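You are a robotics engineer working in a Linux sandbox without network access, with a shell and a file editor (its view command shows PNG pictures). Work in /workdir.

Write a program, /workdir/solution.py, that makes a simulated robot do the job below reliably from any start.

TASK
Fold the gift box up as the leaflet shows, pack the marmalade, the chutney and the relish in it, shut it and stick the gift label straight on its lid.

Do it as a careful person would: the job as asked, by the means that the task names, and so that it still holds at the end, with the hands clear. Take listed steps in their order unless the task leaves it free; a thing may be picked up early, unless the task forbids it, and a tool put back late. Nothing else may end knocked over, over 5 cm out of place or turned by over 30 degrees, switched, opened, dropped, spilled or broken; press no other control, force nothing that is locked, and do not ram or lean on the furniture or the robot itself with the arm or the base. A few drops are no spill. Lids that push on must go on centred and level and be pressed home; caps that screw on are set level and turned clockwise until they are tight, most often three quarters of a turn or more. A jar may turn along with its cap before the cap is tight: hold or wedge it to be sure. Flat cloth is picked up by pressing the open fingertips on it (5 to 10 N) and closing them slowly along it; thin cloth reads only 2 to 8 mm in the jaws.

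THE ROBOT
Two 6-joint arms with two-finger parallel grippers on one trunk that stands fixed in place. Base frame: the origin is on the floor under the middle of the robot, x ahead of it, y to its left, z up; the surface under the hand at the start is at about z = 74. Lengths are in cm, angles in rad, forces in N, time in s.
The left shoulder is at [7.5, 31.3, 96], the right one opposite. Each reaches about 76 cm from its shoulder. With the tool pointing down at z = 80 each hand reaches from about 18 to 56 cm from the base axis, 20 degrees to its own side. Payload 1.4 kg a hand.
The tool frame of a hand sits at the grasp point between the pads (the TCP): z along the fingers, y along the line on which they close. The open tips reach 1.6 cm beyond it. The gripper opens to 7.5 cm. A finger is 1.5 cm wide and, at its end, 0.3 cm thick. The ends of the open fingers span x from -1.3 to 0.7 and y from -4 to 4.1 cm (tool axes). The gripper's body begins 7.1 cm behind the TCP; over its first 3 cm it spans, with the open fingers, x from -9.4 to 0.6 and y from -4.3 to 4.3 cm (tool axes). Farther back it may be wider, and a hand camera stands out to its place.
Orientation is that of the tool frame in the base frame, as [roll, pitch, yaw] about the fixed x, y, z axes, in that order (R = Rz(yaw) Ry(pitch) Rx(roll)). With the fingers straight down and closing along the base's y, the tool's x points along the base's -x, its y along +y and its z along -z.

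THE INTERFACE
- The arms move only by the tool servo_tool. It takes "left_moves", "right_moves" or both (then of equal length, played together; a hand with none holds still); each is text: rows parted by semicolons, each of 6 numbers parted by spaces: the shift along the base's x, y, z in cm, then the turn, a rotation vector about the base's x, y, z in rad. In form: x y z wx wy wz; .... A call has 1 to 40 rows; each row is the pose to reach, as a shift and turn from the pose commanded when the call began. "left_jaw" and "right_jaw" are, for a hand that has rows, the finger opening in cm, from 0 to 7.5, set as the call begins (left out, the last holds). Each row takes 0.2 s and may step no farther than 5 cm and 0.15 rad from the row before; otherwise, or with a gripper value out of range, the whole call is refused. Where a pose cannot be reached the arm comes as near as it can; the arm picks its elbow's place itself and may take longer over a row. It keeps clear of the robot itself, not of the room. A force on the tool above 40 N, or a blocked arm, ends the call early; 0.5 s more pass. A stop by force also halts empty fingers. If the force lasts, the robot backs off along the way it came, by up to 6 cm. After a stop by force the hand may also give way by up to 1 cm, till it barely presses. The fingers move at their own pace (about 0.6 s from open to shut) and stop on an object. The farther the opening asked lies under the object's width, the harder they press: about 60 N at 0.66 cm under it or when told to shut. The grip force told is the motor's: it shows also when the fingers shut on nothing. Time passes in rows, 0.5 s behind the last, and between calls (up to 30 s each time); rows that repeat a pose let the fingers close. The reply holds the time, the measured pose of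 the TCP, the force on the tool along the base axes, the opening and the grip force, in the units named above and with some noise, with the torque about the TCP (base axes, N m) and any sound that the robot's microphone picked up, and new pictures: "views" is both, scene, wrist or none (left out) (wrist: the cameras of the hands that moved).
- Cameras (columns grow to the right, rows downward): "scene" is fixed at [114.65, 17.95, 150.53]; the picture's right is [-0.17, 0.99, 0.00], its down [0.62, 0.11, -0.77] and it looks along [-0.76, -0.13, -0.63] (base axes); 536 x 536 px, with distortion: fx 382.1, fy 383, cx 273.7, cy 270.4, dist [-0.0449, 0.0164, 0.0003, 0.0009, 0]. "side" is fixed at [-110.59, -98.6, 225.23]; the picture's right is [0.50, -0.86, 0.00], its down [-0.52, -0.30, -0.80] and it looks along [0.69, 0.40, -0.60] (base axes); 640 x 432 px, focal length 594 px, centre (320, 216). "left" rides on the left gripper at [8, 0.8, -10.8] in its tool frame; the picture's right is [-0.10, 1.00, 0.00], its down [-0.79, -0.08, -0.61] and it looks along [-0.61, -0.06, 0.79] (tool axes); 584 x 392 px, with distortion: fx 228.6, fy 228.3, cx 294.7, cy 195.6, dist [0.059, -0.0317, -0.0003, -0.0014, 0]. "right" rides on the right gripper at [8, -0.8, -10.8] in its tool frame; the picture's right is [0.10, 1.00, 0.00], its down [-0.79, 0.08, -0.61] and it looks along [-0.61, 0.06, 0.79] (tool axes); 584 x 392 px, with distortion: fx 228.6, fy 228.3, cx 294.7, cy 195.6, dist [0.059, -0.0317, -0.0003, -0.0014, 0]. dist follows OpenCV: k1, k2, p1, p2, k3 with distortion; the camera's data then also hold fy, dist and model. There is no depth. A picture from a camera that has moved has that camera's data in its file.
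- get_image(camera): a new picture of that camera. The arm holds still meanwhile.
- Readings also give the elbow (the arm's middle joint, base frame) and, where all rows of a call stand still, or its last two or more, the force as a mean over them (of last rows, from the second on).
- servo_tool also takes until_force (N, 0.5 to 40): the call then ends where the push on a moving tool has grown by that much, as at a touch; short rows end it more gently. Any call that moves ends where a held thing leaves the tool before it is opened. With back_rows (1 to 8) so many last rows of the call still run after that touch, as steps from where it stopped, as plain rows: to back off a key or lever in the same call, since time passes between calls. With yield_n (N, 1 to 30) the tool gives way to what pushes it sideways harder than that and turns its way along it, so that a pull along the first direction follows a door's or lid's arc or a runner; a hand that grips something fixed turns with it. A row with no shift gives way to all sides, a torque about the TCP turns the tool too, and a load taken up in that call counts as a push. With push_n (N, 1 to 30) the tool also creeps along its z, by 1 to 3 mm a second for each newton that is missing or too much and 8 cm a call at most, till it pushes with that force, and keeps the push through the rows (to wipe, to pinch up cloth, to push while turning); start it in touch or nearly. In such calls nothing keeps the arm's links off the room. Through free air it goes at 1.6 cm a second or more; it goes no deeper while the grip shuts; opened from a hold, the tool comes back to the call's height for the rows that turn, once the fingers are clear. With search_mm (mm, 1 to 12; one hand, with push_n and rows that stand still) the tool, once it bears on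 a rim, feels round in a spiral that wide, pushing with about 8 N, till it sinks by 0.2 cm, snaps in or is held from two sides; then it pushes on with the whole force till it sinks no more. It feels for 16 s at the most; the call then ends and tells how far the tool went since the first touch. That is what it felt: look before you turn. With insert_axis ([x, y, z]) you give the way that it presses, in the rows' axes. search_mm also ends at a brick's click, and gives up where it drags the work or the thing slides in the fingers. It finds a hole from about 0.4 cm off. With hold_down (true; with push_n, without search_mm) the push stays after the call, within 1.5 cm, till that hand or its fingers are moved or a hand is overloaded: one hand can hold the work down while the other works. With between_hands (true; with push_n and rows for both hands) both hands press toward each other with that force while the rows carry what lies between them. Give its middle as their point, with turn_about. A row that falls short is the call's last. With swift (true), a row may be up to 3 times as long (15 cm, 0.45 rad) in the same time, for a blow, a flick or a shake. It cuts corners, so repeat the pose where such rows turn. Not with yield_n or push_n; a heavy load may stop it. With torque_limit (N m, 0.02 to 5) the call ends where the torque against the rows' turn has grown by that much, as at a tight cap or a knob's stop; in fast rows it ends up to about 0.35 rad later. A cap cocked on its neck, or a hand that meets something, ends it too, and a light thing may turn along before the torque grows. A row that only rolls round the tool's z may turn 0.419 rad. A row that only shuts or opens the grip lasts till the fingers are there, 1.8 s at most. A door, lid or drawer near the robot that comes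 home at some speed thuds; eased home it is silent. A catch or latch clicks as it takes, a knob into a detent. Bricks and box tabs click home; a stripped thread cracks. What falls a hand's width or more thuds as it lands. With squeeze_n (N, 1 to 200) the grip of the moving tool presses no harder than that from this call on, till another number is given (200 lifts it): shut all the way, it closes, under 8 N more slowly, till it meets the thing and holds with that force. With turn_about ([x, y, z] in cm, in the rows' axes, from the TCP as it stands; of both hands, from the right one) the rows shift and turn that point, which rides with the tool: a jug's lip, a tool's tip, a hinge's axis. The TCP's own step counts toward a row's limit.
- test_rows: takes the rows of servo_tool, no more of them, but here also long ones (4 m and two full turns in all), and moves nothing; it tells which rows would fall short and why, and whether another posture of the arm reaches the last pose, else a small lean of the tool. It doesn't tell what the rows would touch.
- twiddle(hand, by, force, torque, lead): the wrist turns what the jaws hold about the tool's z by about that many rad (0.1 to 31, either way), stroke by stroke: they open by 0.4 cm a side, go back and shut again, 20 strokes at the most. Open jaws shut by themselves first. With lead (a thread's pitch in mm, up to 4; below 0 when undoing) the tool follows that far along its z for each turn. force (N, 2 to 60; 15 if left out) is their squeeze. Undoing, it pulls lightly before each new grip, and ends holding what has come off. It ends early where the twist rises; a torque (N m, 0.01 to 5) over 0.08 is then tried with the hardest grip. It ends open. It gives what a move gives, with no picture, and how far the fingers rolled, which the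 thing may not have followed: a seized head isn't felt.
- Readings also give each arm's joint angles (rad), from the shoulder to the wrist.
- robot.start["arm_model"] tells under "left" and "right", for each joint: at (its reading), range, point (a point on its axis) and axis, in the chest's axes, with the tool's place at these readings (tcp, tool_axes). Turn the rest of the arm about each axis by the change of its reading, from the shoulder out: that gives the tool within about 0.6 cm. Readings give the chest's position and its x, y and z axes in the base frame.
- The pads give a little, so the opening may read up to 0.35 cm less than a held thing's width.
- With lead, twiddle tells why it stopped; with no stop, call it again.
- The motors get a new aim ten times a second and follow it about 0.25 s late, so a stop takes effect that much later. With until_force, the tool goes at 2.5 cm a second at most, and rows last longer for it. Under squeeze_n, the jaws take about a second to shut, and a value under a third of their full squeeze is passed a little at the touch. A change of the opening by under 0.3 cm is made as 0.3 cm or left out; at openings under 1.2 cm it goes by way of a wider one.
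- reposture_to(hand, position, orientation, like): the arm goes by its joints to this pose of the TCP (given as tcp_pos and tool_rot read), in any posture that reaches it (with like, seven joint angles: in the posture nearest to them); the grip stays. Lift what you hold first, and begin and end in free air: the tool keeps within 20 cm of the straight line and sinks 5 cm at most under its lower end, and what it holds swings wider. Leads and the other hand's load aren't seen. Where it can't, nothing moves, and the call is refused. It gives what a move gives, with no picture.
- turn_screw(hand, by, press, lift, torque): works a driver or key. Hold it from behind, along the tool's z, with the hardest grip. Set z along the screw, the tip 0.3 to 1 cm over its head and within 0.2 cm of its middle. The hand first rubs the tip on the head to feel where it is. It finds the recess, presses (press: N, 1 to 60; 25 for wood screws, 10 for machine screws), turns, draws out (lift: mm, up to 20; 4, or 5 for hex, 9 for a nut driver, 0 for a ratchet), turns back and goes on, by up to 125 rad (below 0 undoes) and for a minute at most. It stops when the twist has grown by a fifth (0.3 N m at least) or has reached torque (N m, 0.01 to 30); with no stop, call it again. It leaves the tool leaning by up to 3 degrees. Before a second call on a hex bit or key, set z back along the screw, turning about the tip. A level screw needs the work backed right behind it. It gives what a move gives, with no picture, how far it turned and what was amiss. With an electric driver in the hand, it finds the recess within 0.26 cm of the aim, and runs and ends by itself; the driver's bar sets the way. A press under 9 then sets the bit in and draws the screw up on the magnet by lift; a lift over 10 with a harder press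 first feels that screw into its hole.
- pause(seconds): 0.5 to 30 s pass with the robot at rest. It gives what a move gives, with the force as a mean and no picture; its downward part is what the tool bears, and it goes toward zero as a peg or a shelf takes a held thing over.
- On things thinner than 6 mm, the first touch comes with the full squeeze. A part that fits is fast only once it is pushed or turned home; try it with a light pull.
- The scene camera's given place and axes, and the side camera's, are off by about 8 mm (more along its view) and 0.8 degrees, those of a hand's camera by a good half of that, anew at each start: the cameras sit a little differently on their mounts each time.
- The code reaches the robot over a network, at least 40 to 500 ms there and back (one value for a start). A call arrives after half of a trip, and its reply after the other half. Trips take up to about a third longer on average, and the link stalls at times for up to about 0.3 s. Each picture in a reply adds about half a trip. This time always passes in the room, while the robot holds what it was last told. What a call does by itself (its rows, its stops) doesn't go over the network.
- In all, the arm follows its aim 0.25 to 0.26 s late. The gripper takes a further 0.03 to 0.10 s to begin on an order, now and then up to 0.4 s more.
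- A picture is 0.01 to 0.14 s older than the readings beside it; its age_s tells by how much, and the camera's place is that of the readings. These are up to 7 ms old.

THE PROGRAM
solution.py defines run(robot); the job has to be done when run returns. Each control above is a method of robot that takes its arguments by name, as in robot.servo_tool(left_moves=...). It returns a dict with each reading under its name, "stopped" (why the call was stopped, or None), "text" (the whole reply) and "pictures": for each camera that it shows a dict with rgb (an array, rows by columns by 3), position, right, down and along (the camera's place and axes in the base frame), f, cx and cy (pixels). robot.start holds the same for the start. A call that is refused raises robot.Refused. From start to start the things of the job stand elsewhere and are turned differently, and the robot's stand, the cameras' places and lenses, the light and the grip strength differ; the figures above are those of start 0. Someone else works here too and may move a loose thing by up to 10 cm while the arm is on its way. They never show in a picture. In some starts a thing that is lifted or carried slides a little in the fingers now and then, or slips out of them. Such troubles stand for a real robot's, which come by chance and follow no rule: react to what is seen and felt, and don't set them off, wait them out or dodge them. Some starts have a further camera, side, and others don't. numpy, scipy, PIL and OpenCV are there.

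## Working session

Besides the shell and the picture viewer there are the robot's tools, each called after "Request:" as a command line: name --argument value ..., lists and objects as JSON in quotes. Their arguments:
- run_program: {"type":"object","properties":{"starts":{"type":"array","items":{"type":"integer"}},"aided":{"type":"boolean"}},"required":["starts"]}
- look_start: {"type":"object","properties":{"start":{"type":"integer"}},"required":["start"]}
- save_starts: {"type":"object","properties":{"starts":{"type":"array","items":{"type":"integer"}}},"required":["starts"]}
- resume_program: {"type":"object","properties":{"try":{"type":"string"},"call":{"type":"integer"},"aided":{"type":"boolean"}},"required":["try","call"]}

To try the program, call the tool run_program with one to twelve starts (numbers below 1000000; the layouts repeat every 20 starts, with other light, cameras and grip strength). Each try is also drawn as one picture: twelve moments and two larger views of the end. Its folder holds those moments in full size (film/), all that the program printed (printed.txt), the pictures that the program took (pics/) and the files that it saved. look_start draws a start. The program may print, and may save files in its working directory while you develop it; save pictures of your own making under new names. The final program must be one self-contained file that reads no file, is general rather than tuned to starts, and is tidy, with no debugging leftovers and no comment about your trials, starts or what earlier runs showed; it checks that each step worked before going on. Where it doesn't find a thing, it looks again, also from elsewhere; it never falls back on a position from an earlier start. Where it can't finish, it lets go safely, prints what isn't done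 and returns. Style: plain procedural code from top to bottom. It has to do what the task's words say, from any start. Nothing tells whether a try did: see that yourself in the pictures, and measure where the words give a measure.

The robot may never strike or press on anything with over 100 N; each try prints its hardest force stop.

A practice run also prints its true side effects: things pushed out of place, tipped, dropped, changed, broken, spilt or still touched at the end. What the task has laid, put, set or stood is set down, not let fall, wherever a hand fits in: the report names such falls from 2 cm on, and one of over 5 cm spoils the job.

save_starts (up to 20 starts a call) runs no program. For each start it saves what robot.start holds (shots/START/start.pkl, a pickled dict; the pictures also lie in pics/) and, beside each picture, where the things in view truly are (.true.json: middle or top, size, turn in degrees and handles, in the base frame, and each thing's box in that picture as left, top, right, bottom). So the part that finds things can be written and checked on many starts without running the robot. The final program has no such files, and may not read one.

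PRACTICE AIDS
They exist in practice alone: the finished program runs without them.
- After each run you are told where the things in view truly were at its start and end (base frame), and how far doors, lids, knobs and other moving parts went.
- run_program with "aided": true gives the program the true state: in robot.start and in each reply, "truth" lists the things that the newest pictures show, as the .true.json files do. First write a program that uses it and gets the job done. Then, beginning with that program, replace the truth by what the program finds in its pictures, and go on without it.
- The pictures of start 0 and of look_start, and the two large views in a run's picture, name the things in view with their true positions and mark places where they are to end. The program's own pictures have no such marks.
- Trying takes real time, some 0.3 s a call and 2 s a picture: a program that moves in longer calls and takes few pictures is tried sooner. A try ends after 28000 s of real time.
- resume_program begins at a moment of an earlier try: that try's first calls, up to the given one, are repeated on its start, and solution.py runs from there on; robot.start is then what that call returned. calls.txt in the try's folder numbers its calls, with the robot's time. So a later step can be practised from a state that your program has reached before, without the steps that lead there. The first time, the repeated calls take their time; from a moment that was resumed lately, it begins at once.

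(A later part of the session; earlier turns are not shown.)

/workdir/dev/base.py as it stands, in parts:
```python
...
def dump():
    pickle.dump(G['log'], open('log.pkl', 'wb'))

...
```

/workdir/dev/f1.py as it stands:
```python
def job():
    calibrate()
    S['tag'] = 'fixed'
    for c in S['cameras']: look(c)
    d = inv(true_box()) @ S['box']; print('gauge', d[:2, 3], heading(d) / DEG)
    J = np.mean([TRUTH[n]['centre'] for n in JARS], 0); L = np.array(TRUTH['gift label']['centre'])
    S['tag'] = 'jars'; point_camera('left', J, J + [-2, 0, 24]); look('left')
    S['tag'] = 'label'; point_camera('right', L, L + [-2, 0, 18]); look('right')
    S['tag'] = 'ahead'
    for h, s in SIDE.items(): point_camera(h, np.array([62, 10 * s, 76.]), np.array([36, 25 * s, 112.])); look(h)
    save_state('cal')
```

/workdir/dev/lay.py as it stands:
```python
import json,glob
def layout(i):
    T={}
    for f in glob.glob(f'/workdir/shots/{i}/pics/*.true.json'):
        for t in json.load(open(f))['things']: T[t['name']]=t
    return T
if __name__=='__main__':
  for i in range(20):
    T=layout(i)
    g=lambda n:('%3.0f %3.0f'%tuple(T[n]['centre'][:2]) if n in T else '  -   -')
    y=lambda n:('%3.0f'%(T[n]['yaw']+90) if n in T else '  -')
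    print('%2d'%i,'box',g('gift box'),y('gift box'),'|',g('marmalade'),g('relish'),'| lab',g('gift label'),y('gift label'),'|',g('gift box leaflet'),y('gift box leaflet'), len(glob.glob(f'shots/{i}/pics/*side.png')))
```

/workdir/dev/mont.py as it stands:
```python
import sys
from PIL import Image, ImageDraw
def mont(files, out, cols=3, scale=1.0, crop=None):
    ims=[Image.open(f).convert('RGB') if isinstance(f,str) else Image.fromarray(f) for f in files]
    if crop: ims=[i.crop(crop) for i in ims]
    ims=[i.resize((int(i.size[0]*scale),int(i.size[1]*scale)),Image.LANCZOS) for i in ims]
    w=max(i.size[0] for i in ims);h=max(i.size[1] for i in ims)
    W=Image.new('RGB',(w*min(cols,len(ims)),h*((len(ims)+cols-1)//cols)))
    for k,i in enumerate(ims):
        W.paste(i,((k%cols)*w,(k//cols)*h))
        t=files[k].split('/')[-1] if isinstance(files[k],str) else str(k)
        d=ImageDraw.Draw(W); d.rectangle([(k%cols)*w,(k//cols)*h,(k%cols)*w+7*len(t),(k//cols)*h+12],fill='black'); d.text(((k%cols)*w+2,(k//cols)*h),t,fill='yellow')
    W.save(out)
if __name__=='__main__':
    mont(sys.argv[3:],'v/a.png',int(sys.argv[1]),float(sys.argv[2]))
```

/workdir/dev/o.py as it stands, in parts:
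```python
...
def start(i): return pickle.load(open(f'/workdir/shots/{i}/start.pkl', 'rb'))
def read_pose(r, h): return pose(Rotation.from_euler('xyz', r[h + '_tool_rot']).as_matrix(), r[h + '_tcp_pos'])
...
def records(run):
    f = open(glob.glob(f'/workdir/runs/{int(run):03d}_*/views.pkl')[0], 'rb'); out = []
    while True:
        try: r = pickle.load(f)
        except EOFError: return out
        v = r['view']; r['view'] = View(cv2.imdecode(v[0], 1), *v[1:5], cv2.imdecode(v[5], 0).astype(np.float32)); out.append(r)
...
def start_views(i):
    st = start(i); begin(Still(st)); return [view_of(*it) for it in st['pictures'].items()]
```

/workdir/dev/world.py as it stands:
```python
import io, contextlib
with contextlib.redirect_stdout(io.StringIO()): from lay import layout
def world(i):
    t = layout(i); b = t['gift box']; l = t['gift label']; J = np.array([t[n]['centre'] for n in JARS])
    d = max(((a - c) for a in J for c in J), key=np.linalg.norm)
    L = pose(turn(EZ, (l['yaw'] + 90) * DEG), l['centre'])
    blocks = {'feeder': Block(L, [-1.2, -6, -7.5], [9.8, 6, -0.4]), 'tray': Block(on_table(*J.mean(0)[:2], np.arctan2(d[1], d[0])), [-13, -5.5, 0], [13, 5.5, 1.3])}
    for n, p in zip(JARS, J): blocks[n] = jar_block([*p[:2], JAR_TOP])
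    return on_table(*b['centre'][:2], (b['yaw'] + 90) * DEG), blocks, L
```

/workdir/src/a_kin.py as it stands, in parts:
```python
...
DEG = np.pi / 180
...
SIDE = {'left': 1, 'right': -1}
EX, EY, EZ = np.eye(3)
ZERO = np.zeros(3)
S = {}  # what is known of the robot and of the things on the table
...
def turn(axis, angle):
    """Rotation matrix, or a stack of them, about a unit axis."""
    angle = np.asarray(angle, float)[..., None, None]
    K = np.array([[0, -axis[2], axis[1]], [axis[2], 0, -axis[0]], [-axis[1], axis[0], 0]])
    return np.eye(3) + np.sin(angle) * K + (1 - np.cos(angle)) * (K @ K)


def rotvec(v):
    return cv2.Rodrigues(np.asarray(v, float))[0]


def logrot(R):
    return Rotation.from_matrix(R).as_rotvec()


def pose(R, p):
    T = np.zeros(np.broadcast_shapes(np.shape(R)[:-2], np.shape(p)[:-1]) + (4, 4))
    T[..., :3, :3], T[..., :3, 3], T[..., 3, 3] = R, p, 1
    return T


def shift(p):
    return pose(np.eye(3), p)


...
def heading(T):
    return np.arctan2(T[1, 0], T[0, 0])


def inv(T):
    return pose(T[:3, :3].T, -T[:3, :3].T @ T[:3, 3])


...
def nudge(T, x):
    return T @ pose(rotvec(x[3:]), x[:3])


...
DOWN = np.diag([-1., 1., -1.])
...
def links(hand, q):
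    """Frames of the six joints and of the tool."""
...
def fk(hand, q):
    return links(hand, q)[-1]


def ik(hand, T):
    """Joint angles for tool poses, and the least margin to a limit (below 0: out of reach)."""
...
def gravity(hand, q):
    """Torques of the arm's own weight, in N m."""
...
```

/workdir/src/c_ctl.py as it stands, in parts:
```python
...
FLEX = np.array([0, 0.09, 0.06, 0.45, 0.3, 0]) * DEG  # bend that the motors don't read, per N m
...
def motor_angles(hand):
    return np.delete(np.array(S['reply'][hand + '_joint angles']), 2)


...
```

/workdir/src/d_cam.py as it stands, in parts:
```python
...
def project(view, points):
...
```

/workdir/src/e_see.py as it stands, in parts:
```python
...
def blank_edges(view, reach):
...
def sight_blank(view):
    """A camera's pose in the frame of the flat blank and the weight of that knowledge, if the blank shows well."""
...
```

Request:
run_program --starts '[0,2,4,12,15,19]' --aided true

```text
start 0: the program ran to its end; ended at 110 s after 68 calls; force stops 0; side effects: none; picture: runs/098_start0/film.png
truly, at the start (base frame, cm): gift box middle [30.9, -8.1, 74.1], turned -78.0 degrees; marmalade middle [43.5, 37.0, 76.7], turned -167.0 degrees; gift box inside top [31.3, -8.0, 74.3], turned -78.0 degrees; chutney middle [46.7, 29.4, 76.7], turned -158.0 degrees; relish middle [49.8, 21.9, 76.7], turned -149.0 degrees; gift label middle [39.3, -45.5, 81.5], turned -129.0 degrees; gift box front wall middle [22.3, -10.0, 74.1], turned to 0.0 degrees (shut 90.0, open 0.0); gift box right front ear middle [25.0, -21.7, 74.1], turned to -0.0 degrees (shut 90.0, open 0.0); gift box left front ear middle [19.8, 1.8, 74.1], turned to -0.0 degrees (shut 90.0, open 0.0); gift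 box right outer wall middle [33.8, -20.9, 74.1], turned to -0.0 degrees (shut 90.0, open 0.0); gift box left outer wall middle [28.1, 4.7, 74.1], turned to -0.0 degrees (shut 90.0, open 0.0); gift box back wall middle [39.7, -6.1, 74.1], turned to -0.0 degrees (shut 90.0, open 0.0); gift box right wall top middle [34.5, -24.4, 74.1], turned to 0.0 degrees (shut 90.0, open 0.0); gift box left wall top middle [27.4, 8.2, 74.1], turned to 0.0 degrees (shut 90.0, open 0.0); gift box right back ear middle [42.1, -17.9, 74.1], turned to 0.0 degrees (shut 90.0, open 0.0); gift box left back ear middle [36.9, 5.5, 74.1], turned to 0.0 degrees (shut 90.0, open 0.0)
truly, at the end (base frame, cm): gift box middle [30.9, -8.1, 74.1], turned -78.0 degrees; marmalade middle [43.5, 37.0, 76.7], turned -167.0 degrees; gift box inside top [31.3, -8.0, 74.3], turned -78.0 degrees; chutney middle [46.7, 29.4, 76.7], turned -158.0 degrees; relish middle [49.8, 21.9, 76.7], turned -149.0 degrees; gift label middle [39.3, -45.5, 81.5], turned -129.0 degrees; gift box right back ear middle [42.1, -17.9, 74.1], turned to 0.0 degrees (shut 90.0, open 0.0); gift box right lid wing middle [50.6, -15.1, 74.1], turned to 0.0 degrees (shut 90.0, open 0.0); gift box right wall top middle [34.5, -24.4, 74.1], turned to 0.0 degrees (shut 90.0, open 0.0); gift box right inner wall middle [35.3, -27.8, 74.1], turned to 0.0 degrees (shut 90.0, open 0.0); gift box right outer wall middle [33.8, -20.9, 74.1], turned to -0.0 degrees (shut 90.0, open 0.0); jar tray middle [46.7, 29.4, 74.6], turned -158.0 degrees; gift box left lid wing middle [45.8, 6.6, 74.1], turned to 0.0 degrees (shut 90.0, open 0.0); gift box left back ear middle [36.9, 5.5, 74.1], turned to 0.0 degrees (shut 90.0, open 0.0); gift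 box back wall middle [39.7, -6.1, 74.1], turned to -0.0 degrees (shut 90.0, open 0.0); gift box lid middle [48.2, -4.3, 74.1], turned to -0.0 degrees (shut 90.0, open 0.0)
truly, parts that move: gift box front wall turns from 90 (shut) to 0 (open) degrees: 0 at the start, 0 to 0 on the way, 0 at the end; gift box right front ear turns from 90 (shut) to 0 (open) degrees: -0 at the start, -0 to -0 on the way, -0 at the end; gift box left front ear turns from 90 (shut) to 0 (open) degrees: -0 at the start, -0 to -0 on the way, -0 at the end; gift box right outer wall turns from 90 (shut) to 0 (open) degrees: -0 at the start, -0 to -0 on the way, -0 at the end; gift box left outer wall turns from 90 (shut) to 0 (open) degrees: -0 at the start, -0 to -0 on the way, -0 at the end; gift box back wall turns from 90 (shut) to 0 (open) degrees: -0 at the start, -0 to -0 on the way, -0 at the end; gift box right wall top turns from 90 (shut) to 0 (open) degrees: 0 at the start, 0 to 0 on the way, 0 at the end; gift box left wall top turns from 90 (shut) to 0 (open) degrees: 0 at the start, 0 to 0 on the way, 0 at the end
cal 1.27 n=14
gauge [ 1.14 -0.01] 0.09682710077324895
real 193 cpu 5

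start 2: the program ran to its end; ended at 123 s after 68 calls; force stops 0; side effects: none; picture: runs/098_start2/film.png
truly, at the start (base frame, cm): gift box middle [25.9, -12.7, 74.1], turned -66.0 degrees; marmalade middle [29.7, 15.3, 76.7], turned -39.0 degrees; gift box inside top [26.3, -12.6, 74.3], turned -66.0 degrees; chutney middle [33.9, 22.4, 76.7], turned -30.0 degrees; relish middle [38.0, 29.5, 76.7], turned -21.0 degrees; gift label middle [35.0, -54.4, 81.5], turned -122.0 degrees; gift box right back ear middle [38.8, -20.2, 74.1], turned to 0.0 degrees (shut 90.0, open 0.0); gift box left lid wing middle [37.6, 4.6, 74.1], turned to 0.0 degrees (shut 90.0, open 0.0); gift box left back ear middle [29.1, 1.8, 74.1], turned to 0.0 degrees (shut 90.0, open 0.0); gift box back wall middle [34.1, -9.1, 74.1], turned to -0.0 degrees (shut 90.0, open 0.0); gift box right outer wall middle [31.2, -24.7, 74.1], turned to -0.0 degrees (shut 90.0, open 0.0); gift box right wall top middle [32.7, -28.0, 74.1], turned to 0.0 degrees (shut 90.0, open 0.0); gift box right lid wing middle [46.6, -15.8, 74.1], turned to 0.0 degrees (shut 90.0, open 0.0); gift box lid middle [42.1, -5.6, 74.1], turned to -0.0 degrees (shut 90.0, open 0.0); jar tray middle [33.9, 22.4, 74.6], turned -30.0 degrees; gift box left wall top middle [19.2, 2.5, 74.1], turned to 0.0 degrees (shut 90.0, open 0.0)
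truly, at the end (base frame, cm): gift box middle [25.9, -12.7, 74.1], turned -66.0 degrees; marmalade middle [29.7, 15.3, 76.7], turned -39.0 degrees; gift box inside top [26.3, -12.6, 74.3], turned -66.0 degrees; chutney middle [33.9, 22.4, 76.7], turned -30.0 degrees; relish middle [38.0, 29.5, 76.7], turned -21.0 degrees; gift label middle [35.0, -54.4, 81.5], turned -122.0 degrees; gift box right back ear middle [38.8, -20.2, 74.1], turned to 0.0 degrees (shut 90.0, open 0.0); gift box right lid wing middle [46.6, -15.8, 74.1], turned to 0.0 degrees (shut 90.0, open 0.0); gift box leaflet middle [68.4, -18.8, 87.3], turned -90.0 degrees; gift box right wall top middle [32.7, -28.0, 74.1], turned to 0.0 degrees (shut 90.0, open 0.0); gift box right outer wall middle [31.2, -24.7, 74.1], turned to -0.0 degrees (shut 90.0, open 0.0); gift box right inner wall middle [34.1, -31.2, 74.1], turned to 0.0 degrees (shut 90.0, open 0.0); jar tray middle [33.9, 22.4, 74.6], turned -30.0 degrees; gift box back wall middle [34.1, -9.1, 74.1], turned to -0.0 degrees (shut 90.0, open 0.0); gift box lid middle [42.1, -5.6, 74.1], turned to -0.0 degrees (shut 90.0, open 0.0); gift box left lid wing middle [37.6, 4.6, 74.1], turned to 0.0 degrees (shut 90.0, open 0.0)
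truly, parts that move: gift box right back ear turns from 90 (shut) to 0 (open) degrees: 0 at the start, 0 to 0 on the way, 0 at the end; gift box left lid wing turns from 90 (shut) to 0 (open) degrees: 0 at the start, 0 to 0 on the way, 0 at the end; gift box left back ear turns from 90 (shut) to 0 (open) degrees: 0 at the start, 0 to 0 on the way, 0 at the end; gift box back wall turns from 90 (shut) to 0 (open) degrees: -0 at the start, -0 to -0 on the way, -0 at the end; gift box right outer wall turns from 90 (shut) to 0 (open) degrees: -0 at the start, -0 to -0 on the way, -0 at the end; gift box right wall top turns from 90 (shut) to 0 (open) degrees: 0 at the start, 0 to 0 on the way, 0 at the end; gift box right lid wing turns from 90 (shut) to 0 (open) degrees: 0 at the start, 0 to 0 on the way, 0 at the end; gift box lid turns from 90 (shut) to 0 (open) degrees: -0 at the start, -0 to -0 on the way, -0 at the end
cal 1.24 n=11
gauge [ 1.58 -0.52] 0.8967776237697047
real 204 cpu 5

start 4: the program ran to its end; ended at 114 s after 68 calls; force stops 0; side effects: none; picture: runs/098_start4/film.png
truly, at the start (base frame, cm): gift box middle [25.8, -15.2, 74.1], turned -122.0 degrees; marmalade middle [36.7, 34.5, 76.7], turned 163.0 degrees; gift box inside top [26.1, -15.4, 74.3], turned -122.0 degrees; chutney middle [35.5, 26.3, 76.7], turned 172.0 degrees; relish middle [34.3, 18.2, 76.7], turned -179.0 degrees; gift label middle [27.1, -49.3, 81.5], turned -91.0 degrees; gift box back wall middle [33.3, -20.0, 74.1], turned to -0.0 degrees (shut 90.0, open 0.0); gift box left outer wall middle [32.7, -4.1, 74.1], turned to -0.0 degrees (shut 90.0, open 0.0); gift box left back ear middle [39.6, -9.7, 74.1], turned to 0.0 degrees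 (shut 90.0, open 0.0); gift box front wall middle [18.3, -10.5, 74.1], turned to 0.0 degrees (shut 90.0, open 0.0); gift box left wall top middle [34.6, -1.1, 74.1], turned to 0.0 degrees (shut 90.0, open 0.0); gift box left front ear middle [24.7, -0.4, 74.1], turned to -0.0 degrees (shut 90.0, open 0.0); gift box lid middle [40.7, -24.6, 74.1], turned to -0.0 degrees (shut 90.0, open 0.0); gift box left inner wall middle [36.5, 1.9, 74.1], turned to 0.0 degrees (shut 90.0, open 0.0); gift box left lid wing middle [46.6, -15.2, 74.1], turned to 0.0 degrees (shut 90.0, open 0.0); gift box right back ear middle [26.8, -30.0, 74.1], turned to 0.0 degrees (shut 90.0, open 0.0)
truly, at the end (base frame, cm): gift box middle [25.8, -15.2, 74.1], turned -122.0 degrees; marmalade middle [36.7, 34.5, 76.7], turned 163.0 degrees; gift box inside top [26.1, -15.4, 74.3], turned -122.0 degrees; chutney middle [35.5, 26.3, 76.7], turned 172.0 degrees; relish middle [34.3, 18.2, 76.7], turned -179.0 degrees; gift label middle [27.1, -49.3, 81.5], turned -91.0 degrees; gift box lid middle [40.7, -24.6, 74.1], turned to -0.0 degrees (shut 90.0, open 0.0); gift box tuck flap middle [47.8, -29.0, 74.1], turned to -0.0 degrees (shut 90.0, open 0.0); gift box left lid wing middle [46.6, -15.2, 74.1], turned to 0.0 degrees (shut 90.0, open 0.0); gift box leaflet middle [70.4, -21.3, 87.3], turned -91.0 degrees; gift box back wall middle [33.3, -20.0, 74.1], turned to -0.0 degrees (shut 90.0, open 0.0); jar tray middle [35.5, 26.3, 74.6], turned 172.0 degrees; gift box left back ear middle [39.6, -9.7, 74.1], turned to 0.0 degrees (shut 90.0, open 0.0); gift box right lid wing middle [34.9, -34.0, 74.1], turned to 0.0 degrees (shut 90.0, open 0.0); gift box left inner wall middle [36.5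, 1.9, 74.1], turned to 0.0 degrees (shut 90.0, open 0.0); gift box right back ear middle [26.8, -30.0, 74.1], turned to 0.0 degrees (shut 90.0, open 0.0)
truly, parts that move: gift box back wall turns from 90 (shut) to 0 (open) degrees: -0 at the start, -0 to -0 on the way, -0 at the end; gift box left outer wall turns from 90 (shut) to 0 (open) degrees: -0 at the start, -0 to -0 on the way, -0 at the end; gift box left back ear turns from 90 (shut) to 0 (open) degrees: 0 at the start, 0 to 0 on the way, 0 at the end; gift box front wall turns from 90 (shut) to 0 (open) degrees: 0 at the start, 0 to 0 on the way, 0 at the end; gift box left wall top turns from 90 (shut) to 0 (open) degrees: 0 at the start, 0 to 0 on the way, 0 at the end; gift box left front ear turns from 90 (shut) to 0 (open) degrees: -0 at the start, -0 to -0 on the way, -0 at the end; gift box lid turns from 90 (shut) to 0 (open) degrees: -0 at the start, -0 to -0 on the way, -0 at the end; gift box left inner wall turns from 90 (shut) to 0 (open) degrees: 0 at the start, 0 to 0 on the way, 0 at the end
cal 1.31 n=14
gauge [0.04 0.02] 0.19400947215189485
real 206 cpu 5

start 12: the program ran to its end; ended at 117 s after 68 calls; force stops 0; side effects: none; picture: runs/098_start12/film.png
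truly, at the start (base frame, cm): gift box middle [24.7, 4.0, 74.1], turned -110.0 degrees; marmalade middle [47.4, 36.8, 76.7], turned 74.0 degrees; gift box inside top [25.1, 3.8, 74.3], turned -110.0 degrees; chutney middle [39.3, 37.9, 76.7], turned 83.0 degrees; relish middle [31.2, 38.9, 76.7], turned 92.0 degrees; gift label middle [45.4, -35.0, 81.5], turned -40.0 degrees; label feeder middle [48.0, -31.9, 77.7], turned -40.0 degrees; jar tray middle [39.3, 37.9, 74.6], turned 83.0 degrees; gift box right inner wall middle [17.8, -15.0, 74.1], turned to 0.0 degrees (shut 90.0, open 0.0); gift box right lid wing middle [37.5, -12.5, 74.1], turned to 0.0 degrees (shut 90.0, open 0.0); gift box right back ear middle [28.9, -10.3, 74.1], turned to 0.0 degrees (shut 90.0, open 0.0); gift box right wall top middle [19.0, -11.7, 74.1], turned to -0.0 degrees (shut 90.0, open 0.0); gift box right outer wall middle [20.2, -8.4, 74.1], turned to -0.0 degrees (shut 90.0, open 0.0); gift box left inner wall middle [31.7, 22.9, 74.1], turned to 0.0 degrees (shut 90.0, open 0.0); gift box lid middle [41.3, -2.1, 74.1], turned to -0.0 degrees (shut 90.0, open 0.0); gift box tuck flap middle [49.2, -5.0, 74.1], turned to -0.0 degrees (shut 90.0, open 0.0)
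truly, at the end (base frame, cm): gift box middle [24.7, 4.0, 74.1], turned -110.0 degrees; marmalade middle [47.4, 36.8, 76.7], turned 74.0 degrees; gift box inside top [25.1, 3.8, 74.3], turned -110.0 degrees; chutney middle [39.3, 37.9, 76.7], turned 83.0 degrees; relish middle [31.2, 38.9, 76.7], turned 92.0 degrees; gift label middle [45.4, -35.0, 81.5], turned -40.0 degrees; label feeder middle [48.0, -31.9, 77.7], turned -40.0 degrees; gift box left back ear middle [37.1, 12.2, 74.1], turned to 0.0 degrees (shut 90.0, open 0.0); gift box left lid wing middle [45.1, 8.3, 74.1], turned to 0.0 degrees (shut 90.0, open 0.0); gift box right lid wing middle [37.5, -12.5, 74.1], turned to 0.0 degrees (shut 90.0, open 0.0); gift box left inner wall middle [31.7, 22.9, 74.1], turned to 0.0 degrees (shut 90.0, open 0.0); gift box left wall top middle [30.4, 19.6, 74.1], turned to 0.0 degrees (shut 90.0, open 0.0); gift box left outer wall middle [29.2, 16.3, 74.1], turned to -0.0 degrees (shut 90.0, open 0.0); gift box leaflet middle [69.9, 10.6, 87.3], turned -74.0 degrees; gift box tuck flap middle [49.2, -5.0, 74.1], turned to -0.0 degrees (shut 90.0, open 0.0); gift box right back ear middle [28.9, -10.3, 74.1], turned to 0.0 degrees (shut 90.0, open 0.0)
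truly, parts that move: gift box right inner wall turns from 90 (shut) to 0 (open) degrees: 0 at the start, 0 to 0 on the way, 0 at the end; gift box right lid wing turns from 90 (shut) to 0 (open) degrees: 0 at the start, 0 to 0 on the way, 0 at the end; gift box right back ear turns from 90 (shut) to 0 (open) degrees: 0 at the start, 0 to 0 on the way, 0 at the end; gift box right wall top turns from 90 (shut) to 0 (open) degrees: -0 at the start, -0 to -0 on the way, -0 at the end; gift box right outer wall turns from 90 (shut) to 0 (open) degrees: -0 at the start, -0 to -0 on the way, -0 at the end; gift box left inner wall turns from 90 (shut) to 0 (open) degrees: 0 at the start, 0 to 0 on the way, 0 at the end; gift box lid turns from 90 (shut) to 0 (open) degrees: -0 at the start, -0 to -0 on the way, -0 at the end; gift box tuck flap turns from 90 (shut) to 0 (open) degrees: -0 at the start, -0 to -0 on the way, -0 at the end
cal 1.52 n=14
gauge [0.23 0.81] 1.571453715027012
real 196 cpu 5

start 15: the program ran to its end; ended at 123 s after 68 calls; force stops 0; side effects: none; picture: runs/098_start15/film.png
truly, at the start (base frame, cm): gift box middle [27.1, -14.3, 74.1], turned -84.0 degrees; marmalade middle [51.4, 4.2, 76.7], turned -50.0 degrees; gift box inside top [27.5, -14.3, 74.3], turned -84.0 degrees; chutney middle [56.8, 10.4, 76.7], turned -41.0 degrees; relish middle [62.2, 16.6, 76.7], turned -32.0 degrees; gift label middle [24.3, -63.2, 81.5], turned -93.0 degrees; gift box right back ear middle [37.1, -25.2, 74.1], turned to 0.0 degrees (shut 90.0, open 0.0); gift box right outer wall middle [28.5, -27.3, 74.1], turned to -0.0 degrees (shut 90.0, open 0.0); gift box right wall top middle [28.9, -30.9, 74.1], turned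 to 0.0 degrees (shut 90.0, open 0.0); gift box back wall middle [35.9, -13.3, 74.1], turned to -0.0 degrees (shut 90.0, open 0.0); gift box right inner wall middle [29.3, -34.4, 74.1], turned to 0.0 degrees (shut 90.0, open 0.0); gift box right lid wing middle [45.8, -23.4, 74.1], turned to 0.0 degrees (shut 90.0, open 0.0); gift box right front ear middle [19.7, -27.2, 74.1], turned to -0.0 degrees (shut 90.0, open 0.0); gift box lid middle [44.6, -12.3, 74.1], turned to -0.0 degrees (shut 90.0, open 0.0); gift box front wall middle [18.2, -15.3, 74.1], turned to 0.0 degrees (shut 90.0, open 0.0); gift box left back ear middle [34.4, -1.4, 74.1], turned to 0.0 degrees (shut 90.0, open 0.0)
truly, at the end (base frame, cm): gift box middle [27.1, -14.3, 74.1], turned -84.0 degrees; marmalade middle [51.4, 4.2, 76.7], turned -50.0 degrees; gift box inside top [27.5, -14.3, 74.3], turned -84.0 degrees; chutney middle [56.8, 10.4, 76.7], turned -41.0 degrees; relish middle [62.2, 16.6, 76.7], turned -32.0 degrees; gift label middle [24.3, -63.2, 81.5], turned -93.0 degrees; gift box lid middle [44.6, -12.3, 74.1], turned to -0.0 degrees (shut 90.0, open 0.0); gift box right lid wing middle [45.8, -23.4, 74.1], turned to 0.0 degrees (shut 90.0, open 0.0); gift box tuck flap middle [52.9, -11.4, 74.1], turned to -0.0 degrees (shut 90.0, open 0.0); gift box back wall middle [35.9, -13.3, 74.1], turned to -0.0 degrees (shut 90.0, open 0.0); gift box right back ear middle [37.1, -25.2, 74.1], turned to 0.0 degrees (shut 90.0, open 0.0); jar tray middle [56.8, 10.4, 74.6], turned -41.0 degrees; gift box leaflet middle [68.4, -31.7, 87.3], turned -100.0 degrees; gift box left lid wing middle [43.4, -1.3, 74.1], turned to 0.0 degrees (shut 90.0, open 0.0); gift box left back ear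 middle [34.4, -1.4, 74.1], turned to 0.0 degrees (shut 90.0, open 0.0); gift box right outer wall middle [28.5, -27.3, 74.1], turned to -0.0 degrees (shut 90.0, open 0.0)
truly, parts that move: gift box right back ear turns from 90 (shut) to 0 (open) degrees: 0 at the start, 0 to 0 on the way, 0 at the end; gift box right outer wall turns from 90 (shut) to 0 (open) degrees: -0 at the start, -0 to -0 on the way, -0 at the end; gift box right wall top turns from 90 (shut) to 0 (open) degrees: 0 at the start, 0 to 0 on the way, 0 at the end; gift box back wall turns from 90 (shut) to 0 (open) degrees: -0 at the start, -0 to -0 on the way, -0 at the end; gift box right inner wall turns from 90 (shut) to 0 (open) degrees: 0 at the start, 0 to 0 on the way, 0 at the end; gift box right lid wing turns from 90 (shut) to 0 (open) degrees: 0 at the start, 0 to 0 on the way, 0 at the end; gift box right front ear turns from 90 (shut) to 0 (open) degrees: -0 at the start, -0 to -0 on the way, -0 at the end; gift box lid turns from 90 (shut) to 0 (open) degrees: -0 at the start, -0 to -0 on the way, -0 at the end
cal 1.34 n=14
gauge [-1.36  0.1 ] -0.20325488622178098
real 198 cpu 5

start 19: the program ran to its end; ended at 126 s after 68 calls; force stops 0; side effects: none; picture: runs/098_start19/film.png
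truly, at the start (base frame, cm): gift box middle [31.7, -2.9, 74.1], turned -44.0 degrees; marmalade middle [25.0, 40.2, 76.7], turned -125.0 degrees; gift box inside top [32.0, -2.6, 74.3], turned -44.0 degrees; chutney middle [32.3, 36.6, 76.7], turned -116.0 degrees; relish middle [39.7, 32.9, 76.7], turned -107.0 degrees; gift label middle [45.3, -39.9, 81.5], turned -55.0 degrees; gift box front wall middle [25.6, -9.2, 74.1], turned to 0.0 degrees (shut 90.0, open 0.0); gift box left outer wall middle [22.3, 6.3, 74.1], turned to -0.0 degrees (shut 90.0, open 0.0); gift box left front ear middle [17.0, -0.8, 74.1], turned to -0.0 degrees (shut 90.0, open 0.0); gift box back wall middle [37.9, 3.6, 74.1], turned to -0.0 degrees (shut 90.0, open 0.0); gift box left wall top middle [19.8, 8.8, 74.1], turned to 0.0 degrees (shut 90.0, open 0.0); jar tray middle [32.3, 36.6, 74.6], turned -116.0 degrees; gift box left back ear middle [29.2, 11.8, 74.1], turned to 0.0 degrees (shut 90.0, open 0.0); gift box left lid wing middle [36.1, 17.6, 74.1], turned to 0.0 degrees (shut 90.0, open 0.0); gift box right front ear middle [34.2, -17.5, 74.1], turned to -0.0 degrees (shut 90.0, open 0.0); gift box right outer wall middle [41.1, -12.0, 74.1], turned to -0.0 degrees (shut 90.0, open 0.0)
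truly, at the end (base frame, cm): gift box middle [31.7, -2.9, 74.1], turned -44.0 degrees; marmalade middle [25.0, 40.2, 76.7], turned -125.0 degrees; gift box inside top [32.0, -2.6, 74.3], turned -44.0 degrees; chutney middle [32.3, 36.6, 76.7], turned -116.0 degrees; relish middle [39.7, 32.9, 76.7], turned -107.0 degrees; gift label middle [45.3, -39.9, 81.5], turned -55.0 degrees; gift box right inner wall middle [46.2, -16.9, 74.1], turned to 0.0 degrees (shut 90.0, open 0.0); gift box tuck flap middle [49.8, 15.8, 74.1], turned to -0.0 degrees (shut 90.0, open 0.0); gift box right wall top middle [43.7, -14.5, 74.1], turned to 0.0 degrees (shut 90.0, open 0.0); gift box right outer wall middle [41.1, -12.0, 74.1], turned to -0.0 degrees (shut 90.0, open 0.0); gift box lid middle [44.0, 9.8, 74.1], turned to -0.0 degrees (shut 90.0, open 0.0); gift box left lid wing middle [36.1, 17.6, 74.1], turned to 0.0 degrees (shut 90.0, open 0.0); gift box right front ear middle [34.2, -17.5, 74.1], turned to -0.0 degrees (shut 90.0, open 0.0); label feeder middle [48.7, -37.6, 77.7], turned -55.0 degrees; gift box right back ear middle [46.4, -4.9, 74.1], turned to 0.0 degrees (shut 90.0, open 0.0); gift box back wall middle [37.9, 3.6, 74.1], turned to -0.0 degrees (shut 90.0, open 0.0)
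truly, parts that move: gift box front wall turns from 90 (shut) to 0 (open) degrees: 0 at the start, 0 to 0 on the way, 0 at the end; gift box left outer wall turns from 90 (shut) to 0 (open) degrees: -0 at the start, -0 to -0 on the way, -0 at the end; gift box left front ear turns from 90 (shut) to 0 (open) degrees: -0 at the start, -0 to -0 on the way, -0 at the end; gift box back wall turns from 90 (shut) to 0 (open) degrees: -0 at the start, -0 to -0 on the way, -0 at the end; gift box left wall top turns from 90 (shut) to 0 (open) degrees: 0 at the start, 0 to 0 on the way, 0 at the end; gift box left back ear turns from 90 (shut) to 0 (open) degrees: 0 at the start, 0 to 0 on the way, 0 at the end; gift box left lid wing turns from 90 (shut) to 0 (open) degrees: 0 at the start, 0 to 0 on the way, 0 at the end; gift box right front ear turns from 90 (shut) to 0 (open) degrees: -0 at the start, -0 to -0 on the way, -0 at the end
cal 1.42 n=14
gauge [-1.12  0.55] -0.8784948563067275
real 217 cpu 5
```

```bash
cd /workdir && sed -i "s#glob.glob(f'/workdir/runs/{int(run):03d}_\*/views.pkl')\[0\]#f'/workdir/runs/{run}/views.pkl'#" dev/o.py && cat > dev/t1.py <<'E'
exec(open('dev/o.py').read()); exec(open('dev/world.py').read())
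out = {}
for i in (0,2,4,12,15,19):
    start_views(i); R = records(f'098_start{i}'); S['box'] = R[0]['box']; sights = []
    for r in R[:14]:
        g = sight_blank(r['view']); h = r['view'].name
        if g: sights.append((h, r['q'][h], *g))
    P = []; A = []
    for r in R:
        for n, t in r['truth'].items():
            if 'now' in t: A.append((np.arctan2(t['axis'][1], t['axis'][0]) - heading(world(i)[0]) + np.pi/4) % (np.pi/2) - np.pi/4)
    B = world(i)[0] @ pose(turn(EZ, np.mean(A)), ZERO)
    out[i] = (sights, B, {h: S[h]['mount'] for h in SIDE}); st = start(i)
    print(i, st['chest position'], st['chest axes'][0], st['pictures']['left']['f'], np.round(np.median([np.sqrt(np.diag(np.linalg.inv(w.T@w))) for *_, w in sights], 0) / [1,1,1,DEG,DEG,DEG], 2))
pickle.dump(out, open('dev/sights.pkl', 'wb'))
print(pickle.load(open('runs/097_start9/c477.pkl','rb'))[0]['gauge'] @ [40,0,74,1])
E
OMP_NUM_THREADS=1 python3 -c "exec(open('dev/t1.py').read())"
cat > dev/t2.py <<'E'
exec(open('dev/o.py').read())
out = pickle.load(open('dev/sights.pkl', 'rb'))
for i, (sights, B, M) in out.items():
  for hand in SIDE:
    ss = [s for s in sights if s[0] == hand]; loads = [gravity(hand, s[1]) for s in ss]
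    def raw(x): return np.array([(lambda m: np.r_[m[:3, 3], logrot(m[:3, :3])])(inv(B @ c) @ fk(hand, q + x[:6] + FLEX * (1 + x[12]) * l) @ nudge(M[hand], x[6:12])) for (_, q, c, w), l in zip(ss, loads)])
    def f(x): return np.r_[x / ([1.5 * DEG] * 3 + [3 * DEG] * 3 + [0.3, 0.3, 0.6] + [0.35 * DEG] * 3 + [0.4]), np.concatenate([s[3] @ m for s, m in zip(ss, raw(x))])]
    fit = least_squares(f, np.zeros(13), loss='soft_l1'); x = fit.x
    print(i, hand[0], 'rms %.2f' % np.sqrt(np.mean(fit.fun**2)), (x[:6]/DEG).round(1), x[6:9].round(1), (x[9:12]/DEG).round(1), x[12].round(1), (np.sqrt((raw(x)**2).mean(0)) / [1,1,1,DEG,DEG,DEG]).round(2))
E
OMP_NUM_THREADS=1 python3 -c "exec(open('dev/t2.py').read())"
```

```text
0 [0.03, 0.0, 95.99] [1.0, -0.0004, 0.0] 228.6 [0.08 0.06 0.04 0.12 0.13 0.1 ]
2 [-0.01, -0.0, 96.0] [1.0, 0.0, 0.0] 228.6 [0.08 0.07 0.05 0.13 0.13 0.1 ]
4 [0.01, 0.0, 95.99] [1.0, 0.0, 0.0] 228.6 [0.08 0.08 0.05 0.14 0.13 0.1 ]
12 [0.03, -0.02, 96.0] [1.0, 0.0, 0.0] 228.6 [0.08 0.07 0.05 0.13 0.14 0.1 ]
15 [0.01, 0.01, 96.01] [1.0, -0.0002, 0.0] 228.6 [0.07 0.07 0.05 0.12 0.12 0.1 ]
19 [0.0, 0.01, 95.99] [1.0, -0.0002, 0.0] 228.6 [0.07 0.07 0.05 0.13 0.12 0.1 ]
[40.03 -0.9  74.    1.  ]
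0 l rms 2.34 [ 1.8 -2.8  1.5 -3.2  2.5 -0.6] [ 0.5 -0.  -0.4] [-0.3  0.1 -0. ] 0.1 [0.21 0.25 0.17 0.23 0.38 0.15]
0 r rms 2.18 [ 0.5 -3.6  4.  -5.1  0.6  4.1] [0.3 0.5 0. ] [0.5 0.3 0.1] 0.5 [0.15 0.29 0.05 0.23 0.11 0.19]
2 l rms 2.36 [ 0.6 -2.4  1.3 -2.3  0.1  1.9] [ 0.1 -0.3  0.5] [-0.1  0.1  0. ] 0.0 [0.14 0.25 0.13 0.24 0.2  0.25]
2 r rms 3.44 [  2.2  -5.4   7.  -10.2   0.4   1.6] [-0.1  1.3 -1.6] [0.  0.2 0.2] 1.0 [0.23 0.56 0.04 0.39 0.13 0.16]
4 l rms 1.39 [-0.9  0.3 -0.1  1.7 -0.4  0.1] [-0.   0.   0.5] [0.1 0.1 0.1] -0.9 [0.14 0.11 0.13 0.17 0.22 0.12]
4 r rms 1.24 [ 0.7 -1.9  1.1 -1.9  0.5 -1. ] [ 0.4 -0.2  0.3] [-0.  -0.1 -0.2] 0.2 [0.07 0.1  0.06 0.2  0.18 0.21]
12 l rms 1.57 [ 0.2 -0.9 -0.2  0.3  1.9  1.6] [-0.2  0.   1.2] [0.1 0.3 0.3] 0.1 [0.1  0.12 0.13 0.31 0.16 0.16]
12 r rms 3.06 [ 1.6 -4.3  1.9 -4.   1.5  4.9] [0.8 0.1 1.1] [-0.2  0.1 -0. ] 1.6 [0.21 0.47 0.23 0.59 0.29 0.21]
15 l rms 2.62 [-0.8  2.1 -2.8  4.1  1.4 -0.8] [ 0.  -0.1  0.2] [-0.1  0.1  0.1] -1.0 [0.26 0.28 0.07 0.2  0.25 0.19]
15 r rms 2.84 [-0.9  2.4 -4.3  5.1  0.7  1.2] [-0.5 -0.6  0.3] [ 0.4 -0.2 -0. ] -1.6 [0.27 0.22 0.08 0.09 0.21 0.28]
19 l rms 1.85 [-0.8  0.4 -1.3  1.9 -0.2 -0.2] [-0.4 -0.7 -1.1] [ 0.5 -0.1 -0. ] -0.7 [0.14 0.13 0.06 0.18 0.13 0.2 ]
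19 r rms 3.40 [-1.3  2.2 -3.6  5.4  0.3 -2.6] [ 0.6 -0.3  0.5] [-0.2 -0.2 -0.4] -1.0 [0.22 0.38 0.06 0.24 0.25 0.21]
```

```bash
cd /workdir && cat > dev/t2.py <<'E'
exec(open('dev/o.py').read())
out = pickle.load(open('dev/sights.pkl', 'rb'))
from lay import layout
print({tuple(layout(i)['gift box']['size']) for i in range(20)})
for i, (sights, B, M) in out.items():
  R = records(f'098_start{i}')
  for hand in SIDE:
    ss = [s for s in sights if s[0] == hand]
    vs = [next(r['view'] for r in R if np.allclose(r['q'][hand], s[1]) and r['view'].name == hand)._replace(pose=s[2]) for s in ss]
    es = [blank_edges(v, 2) for v in vs]
    def f(x):
        K = vs[0].lens * [[1 + x[0], 1, 1], [1, 1 + x[0], 1], [1, 1, 1]] + [[0, 0, x[1]], [0, 0, x[2]], [0, 0, 0]]
        return np.concatenate([((project(v._replace(pose=nudge(v.pose, x[5+6*k:11+6*k]), lens=K, dist=v.dist + [x[3], 0, 0, 0, 0]), P) - U) * N).sum(1) + x[4] for k, (v, (P, U, N)) in enumerate(zip(vs, es))])
    x0 = np.zeros(5 + 6 * len(vs)); fit = least_squares(f, x0, loss='cauchy', f_scale=.4)
    print(i, hand[0], fit.x[:5] * [100, 1, 1, 100, 1], '%.3f %.3f' % (np.median(abs(f(x0))), np.median(abs(fit.fun))), end=' | ')
    loads = [gravity(hand, s[1]) for s in ss]
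    def raw(x): return np.array([(lambda m: np.r_[m[:3, 3], logrot(m[:3, :3])])(inv(B @ c) @ shift(x[13:16]) @ fk(hand, q + x[:6] + FLEX * (1 + x[12]) * l) @ nudge(M[hand], x[6:12])) for (_, q, c, w), l in zip(ss, loads)])
    def f(x): return np.r_[x / ([1.5 * DEG] * 3 + [3 * DEG] * 3 + [0.3, 0.3, 0.6] + [0.35 * DEG] * 3 + [0.4] + [3]*3), np.concatenate([s[3] @ m for s, m in zip(ss, raw(x))])]
    fit = least_squares(f, np.zeros(16), loss='soft_l1'); x = fit.x
    print('rms %.2f' % np.sqrt(np.mean(fit.fun**2)), (x[:6]/DEG).round(1), x[13:].round(1))
E
OMP_NUM_THREADS=1 python3 -c "exec(open('dev/t2.py').read())"
```

```text
{(19.6, 11.3, 0.3)}
0 l [-0.65 -0.06 -0.78 -0.08  0.09] 0.145 0.128 | rms 1.08 [ 0.4 -0.8 -0.7 -2.2  2.2 -2. ] [-1.2 -0.4  0.1]
0 r [-0.48  0.11  0.24 -0.25  0.15] 0.139 0.128 | rms 1.18 [ 0.1 -0.9  0.6 -3.6  0.7  3.6] [-1.2 -0.3  0.6]
2 l [-0.83  0.09 -0.71 -0.38  0.1 ] 0.147 0.136 | rms 1.22 [-0.3 -0.4 -0.7 -1.3 -0.1  1. ] [-1.   0.1  0.1]
2 r [-0.46 -0.42 -0.56 -0.07  0.22] 0.176 0.144 | rms 1.09 [ 0.3 -1.4  1.9 -7.2  0.8 -0.4] [-1.9  0.1  0.8]
4 l [ 0.02  0.05  0.39 -0.24  0.11] 0.120 0.118 | rms 1.33 [-1.  -0.5 -0.   1.9 -0.5  0. ] [ 0.  -0.3 -0.4]
4 r [-0.41 -0.07  0.35 -0.25  0.07] 0.141 0.135 | rms 1.13 [ 0.4 -1.3  1.  -2.2  0.6 -1.4] [-0.1  0.1  0.3]
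12 l [-0.18 -0.17 -0.26 -0.08  0.13] 0.143 0.139 | rms 1.24 [-0.2 -1.1  0.7 -0.3  1.9  1.3] [ 0.1 -0.4  0. ]
12 r [-1.27 -0.01 -0.87 -0.16  0.15] 0.141 0.122 | rms 1.49 [-0.4 -0.6 -0.6 -2.9  1.3  3. ] [-1.6  0.2  0.2]
15 l [-0.63 -0.08 -1.32 -0.04  0.13] 0.135 0.116 | rms 1.28 [-0.  -0.7 -0.   3.2  1.5 -0.1] [ 1.1 -0.4 -0.2]
15 r [-0.34 -0.01  0.17 -0.11  0.16] 0.202 0.195 | rms 1.23 [-0.5 -1.3  0.3  2.9  0.4  1.5] [ 1.4  0.3 -0.3]
19 l [-0.35  0.05 -0.06 -0.43  0.11] 0.141 0.128 | rms 1.28 [-0.4 -1.   0.4  1.  -0.2  0.2] [ 0.6 -0.2 -0.2]
19 r [-0.18  0.13  0.58 -0.23  0.22] 0.151 0.140 | rms 1.45 [-0.6 -1.4  0.4  3.7  0.2 -2. ] [ 1.5  0.4 -0.4]
```

```bash
cd /workdir && cat > dev/t3.py <<'E'
exec(open('dev/o.py').read())
for i in (0,2,4,6,9,12,15,19):
    st = start(i); S['reply'] = st
    print(i, *[(read_pose(st, h)[:3,3] - fk(h, motor_angles(h))[:3,3], (logrot(read_pose(st, h)[:3,:3] @ fk(h, motor_angles(h))[:3,:3].T)/DEG).round(1)) for h in SIDE])
m = start(2)['arm_model']['right']; print(str(m)[:900])
E
OMP_NUM_THREADS=1 python3 -c "exec(open('dev/t3.py').read())" | sed 's/array//g'
```

```text
0 (([ 0.05, -0.  ,  0.01]), ([-0.,  0., -0.])) (([-0.02,  0.01, -0.02]), ([-0. ,  0.1, -0. ]))
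2 (([-0.01, -0.01,  0.01]), ([-0. , -0. , -0.1])) (([-0.03, -0.04, -0.02]), ([-0.1,  0.1, -0. ]))
4 (([-0.02, -0.03, -0.01]), ([-0.,  0., -0.])) (([-0.01,  0.04,  0.04]), ([ 0. , -0.1,  0. ]))
6 (([-0.05, -0.03, -0.02]), ([ 0.1,  0.1, -0. ])) (([-0.01,  0.04,  0.01]), ([ 0., -0.,  0.]))
9 (([ 0.03, -0.03,  0.01]), ([ 0. , -0.1, -0.1])) (([-0.03,  0.  ,  0.02]), ([0. , 0. , 0.1]))
12 (([-0.01,  0.01,  0.03]), ([ 0.1, -0. , -0. ])) (([-0.02, -0.  , -0.04]), ([-0.,  0., -0.]))
15 (([-0.02, -0.01,  0.03]), ([0. , 0.1, 0. ])) (([ 0.01, -0.  , -0.  ]), ([ 0.1,  0.1, -0. ]))
19 (([-0.  , -0.01,  0.  ]), ([ 0. ,  0. , -0.1])) (([ 0.01, -0.04, -0.02]), ([-0., -0., -0.]))
{'at': [0.35587, 0.34645, 0.0, 1.52228, 1.29364, 1.5605, 0.34837], 'range': [[-2.58309, 3.01942], [-1.53589, 2.05949], [0.0, 0.0], [0.03491, 3.05433], [-1.53589, 1.53589], [0.03491, 3.10669], [-2.05949, 2.05949]], 'point': [[6.0, -30.0, -4.09], [7.87, -29.3, 0.0], [7.87, -29.3, 0.0], [16.28, -26.18, 24.83], [39.88, -17.4, 23.38], [43.44, -16.08, 15.9], [39.66, -17.45, 12.45]], 'axis': [[0.0, 0.0, 1.0], [-0.3484, 0.9373, 0.0], [0.0, 0.0, 0.0], [-0.3484, 0.9373, 0.0], [-0.3484, 0.9373, 0.0], [-0.9371, -0.3483, 0.0207], [-0.023, 0.0024, -0.9997]], 'slides': [False, False, False, False, False, False, False], 'tcp': [34.95, -17.45, -0.55], 'tool_axes': [[-0.9997, -0.0074, 0.023], [-0.0073, 1.0, 0.0026], [-0.023, 0.0024, -0.9997]]}
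```

```bash
cd /workdir && cat > dev/t2.py <<'E'
exec(open('dev/o.py').read())
out = pickle.load(open('dev/sights.pkl', 'rb'))
X = []
for i, (sights, B, M) in out.items():
  for hand in SIDE:
    ss = [s for s in sights if s[0] == hand]; loads = [gravity(hand, s[1]) for s in ss]; row = []
    for k in (-1, -2, 0, 1, 2, 3, 6):
        def tool(x, q, l):
            F = links(hand, q + x[:6] + FLEX * (1 + x[12]) * l)
            return (pose(rotvec(x[16:19]), ZERO) if k == -2 else np.eye(4)) @ shift((F[k][:3, :3] if k >= 0 else np.eye(3)) @ x[13:16]) @ F[-1]
        def raw(x): return np.array([(lambda m: np.r_[m[:3, 3], logrot(m[:3, :3])])(inv(B @ c) @ tool(x, q, l) @ nudge(M[hand], x[6:12])) for (_, q, c, w), l in zip(ss, loads)])
        def f(x): return np.r_[x / ([1.5 * DEG] * 3 + [3 * DEG] * 3 + [0.3, 0.3, 0.6] + [0.35 * DEG] * 3 + [0.4] + [3]*3 + [DEG]*3), np.concatenate([s[3] @ m for s, m in zip(ss, raw(x))])]
        fit = least_squares(f, np.zeros(19), loss='soft_l1'); x = fit.x; row.append(fit.cost)
        if k == -1:
            e = []
            for p in ([30, 30, 90], [40, 30, 80], [40, 0, 76]):
                q = ik(hand, pose(DOWN, np.array(p) * [1, SIDE[hand], 1]))[0]; e.append((tool(x, q, gravity(hand, q)) - fk(hand, q))[:3, 3].round(1))
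            x0 = x
    X.append(row); print(i, hand[0], np.round(row), *e, x0[6:9].round(1), x0[12].round(1))
print(np.mean(X, 0))
E
OMP_NUM_THREADS=1 python3 -c "exec(open('dev/t2.py').read())"
```

```text
0 l [23. 20. 40. 36. 39. 33. 54.] [0.  0.2 0.2] [0.1 0.1 0.1] [-0.1 -0.7 -0.1] [ 0.3 -0.  -0.5] -0.2
0 r [25. 24. 38. 41. 38. 34. 44.] [-0.1 -0.2  0.3] [-0.2 -0.2  0.2] [-0.3  0.5  0.1] [ 0.3 -0.1  0.7] -0.1
2 l [26. 21. 44. 39. 42. 37. 57.] [-0.1  0.1  0.2] [-0.1  0.2  0.1] [-0.2 -0.3  0.1] [-0.1 -0.5  0.6] -0.5
2 r [14. 10. 35. 49. 39. 33. 50.] [ 0.  -0.   0.1] [-0.1  0.   0.2] [-0.4  1.3  0.2] [ 0.2  0.2 -0.3] -0.3
4 l [30. 20. 29. 31. 30. 29. 30.] [-0.8 -0.  -0.1] [-0.8  0.2 -0.1] [-0.2  0.7 -0.2] [0.  0.1 0.3] -0.6
4 r [23. 19. 22. 24. 22. 23. 24.] [ 0.1  0.  -0. ] [ 0.1  0.1 -0. ] [-0.   0.2 -0.2] [ 0.4 -0.2  0.4] 0.1
12 l [26. 19. 24. 29. 33. 28. 32.] [-0.3  0.1 -0.1] [-0.4  0.2 -0.2] [ 0.2  0.4 -0.5] [-0.2  0.2  1. ] 0.2
12 r [35. 26. 57. 62. 47. 53. 81.] [-0.3 -0.1  0.1] [-0.3 -0.1 -0.1] [-0.3  0.7 -0.3] [ 0.9 -0.   1.1] 0.1
15 l [27. 18. 39. 43. 44. 32. 66.] [-0.3  0.1  0.2] [-0.3  0.1  0.2] [ 0.3  0.9 -0. ] [ 0.2 -0.   0.2] -0.4
15 r [27. 26. 51. 60. 57. 52. 73.] [-0.   0.1  0. ] [-0.  0.  0.] [ 0.6 -0.9 -0.2] [-0.6  0.1 -0.5] 0.0
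19 l [29. 25. 31. 39. 36. 33. 38.] [-0.1 -0.1 -0. ] [-0.1  0.   0. ] [ 0.3  0.5 -0.1] [-0.4 -0.4 -1.3] -0.3
19 r [32. 30. 47. 70. 55. 54. 82.] [-0.3 -0.   0.1] [-0.3 -0.1  0.2] [ 0.4 -1.2  0.1] [0.4 0.1 0.1] -0.2
[26.32 21.59 38.01 43.53 40.17 36.71 52.52]
```

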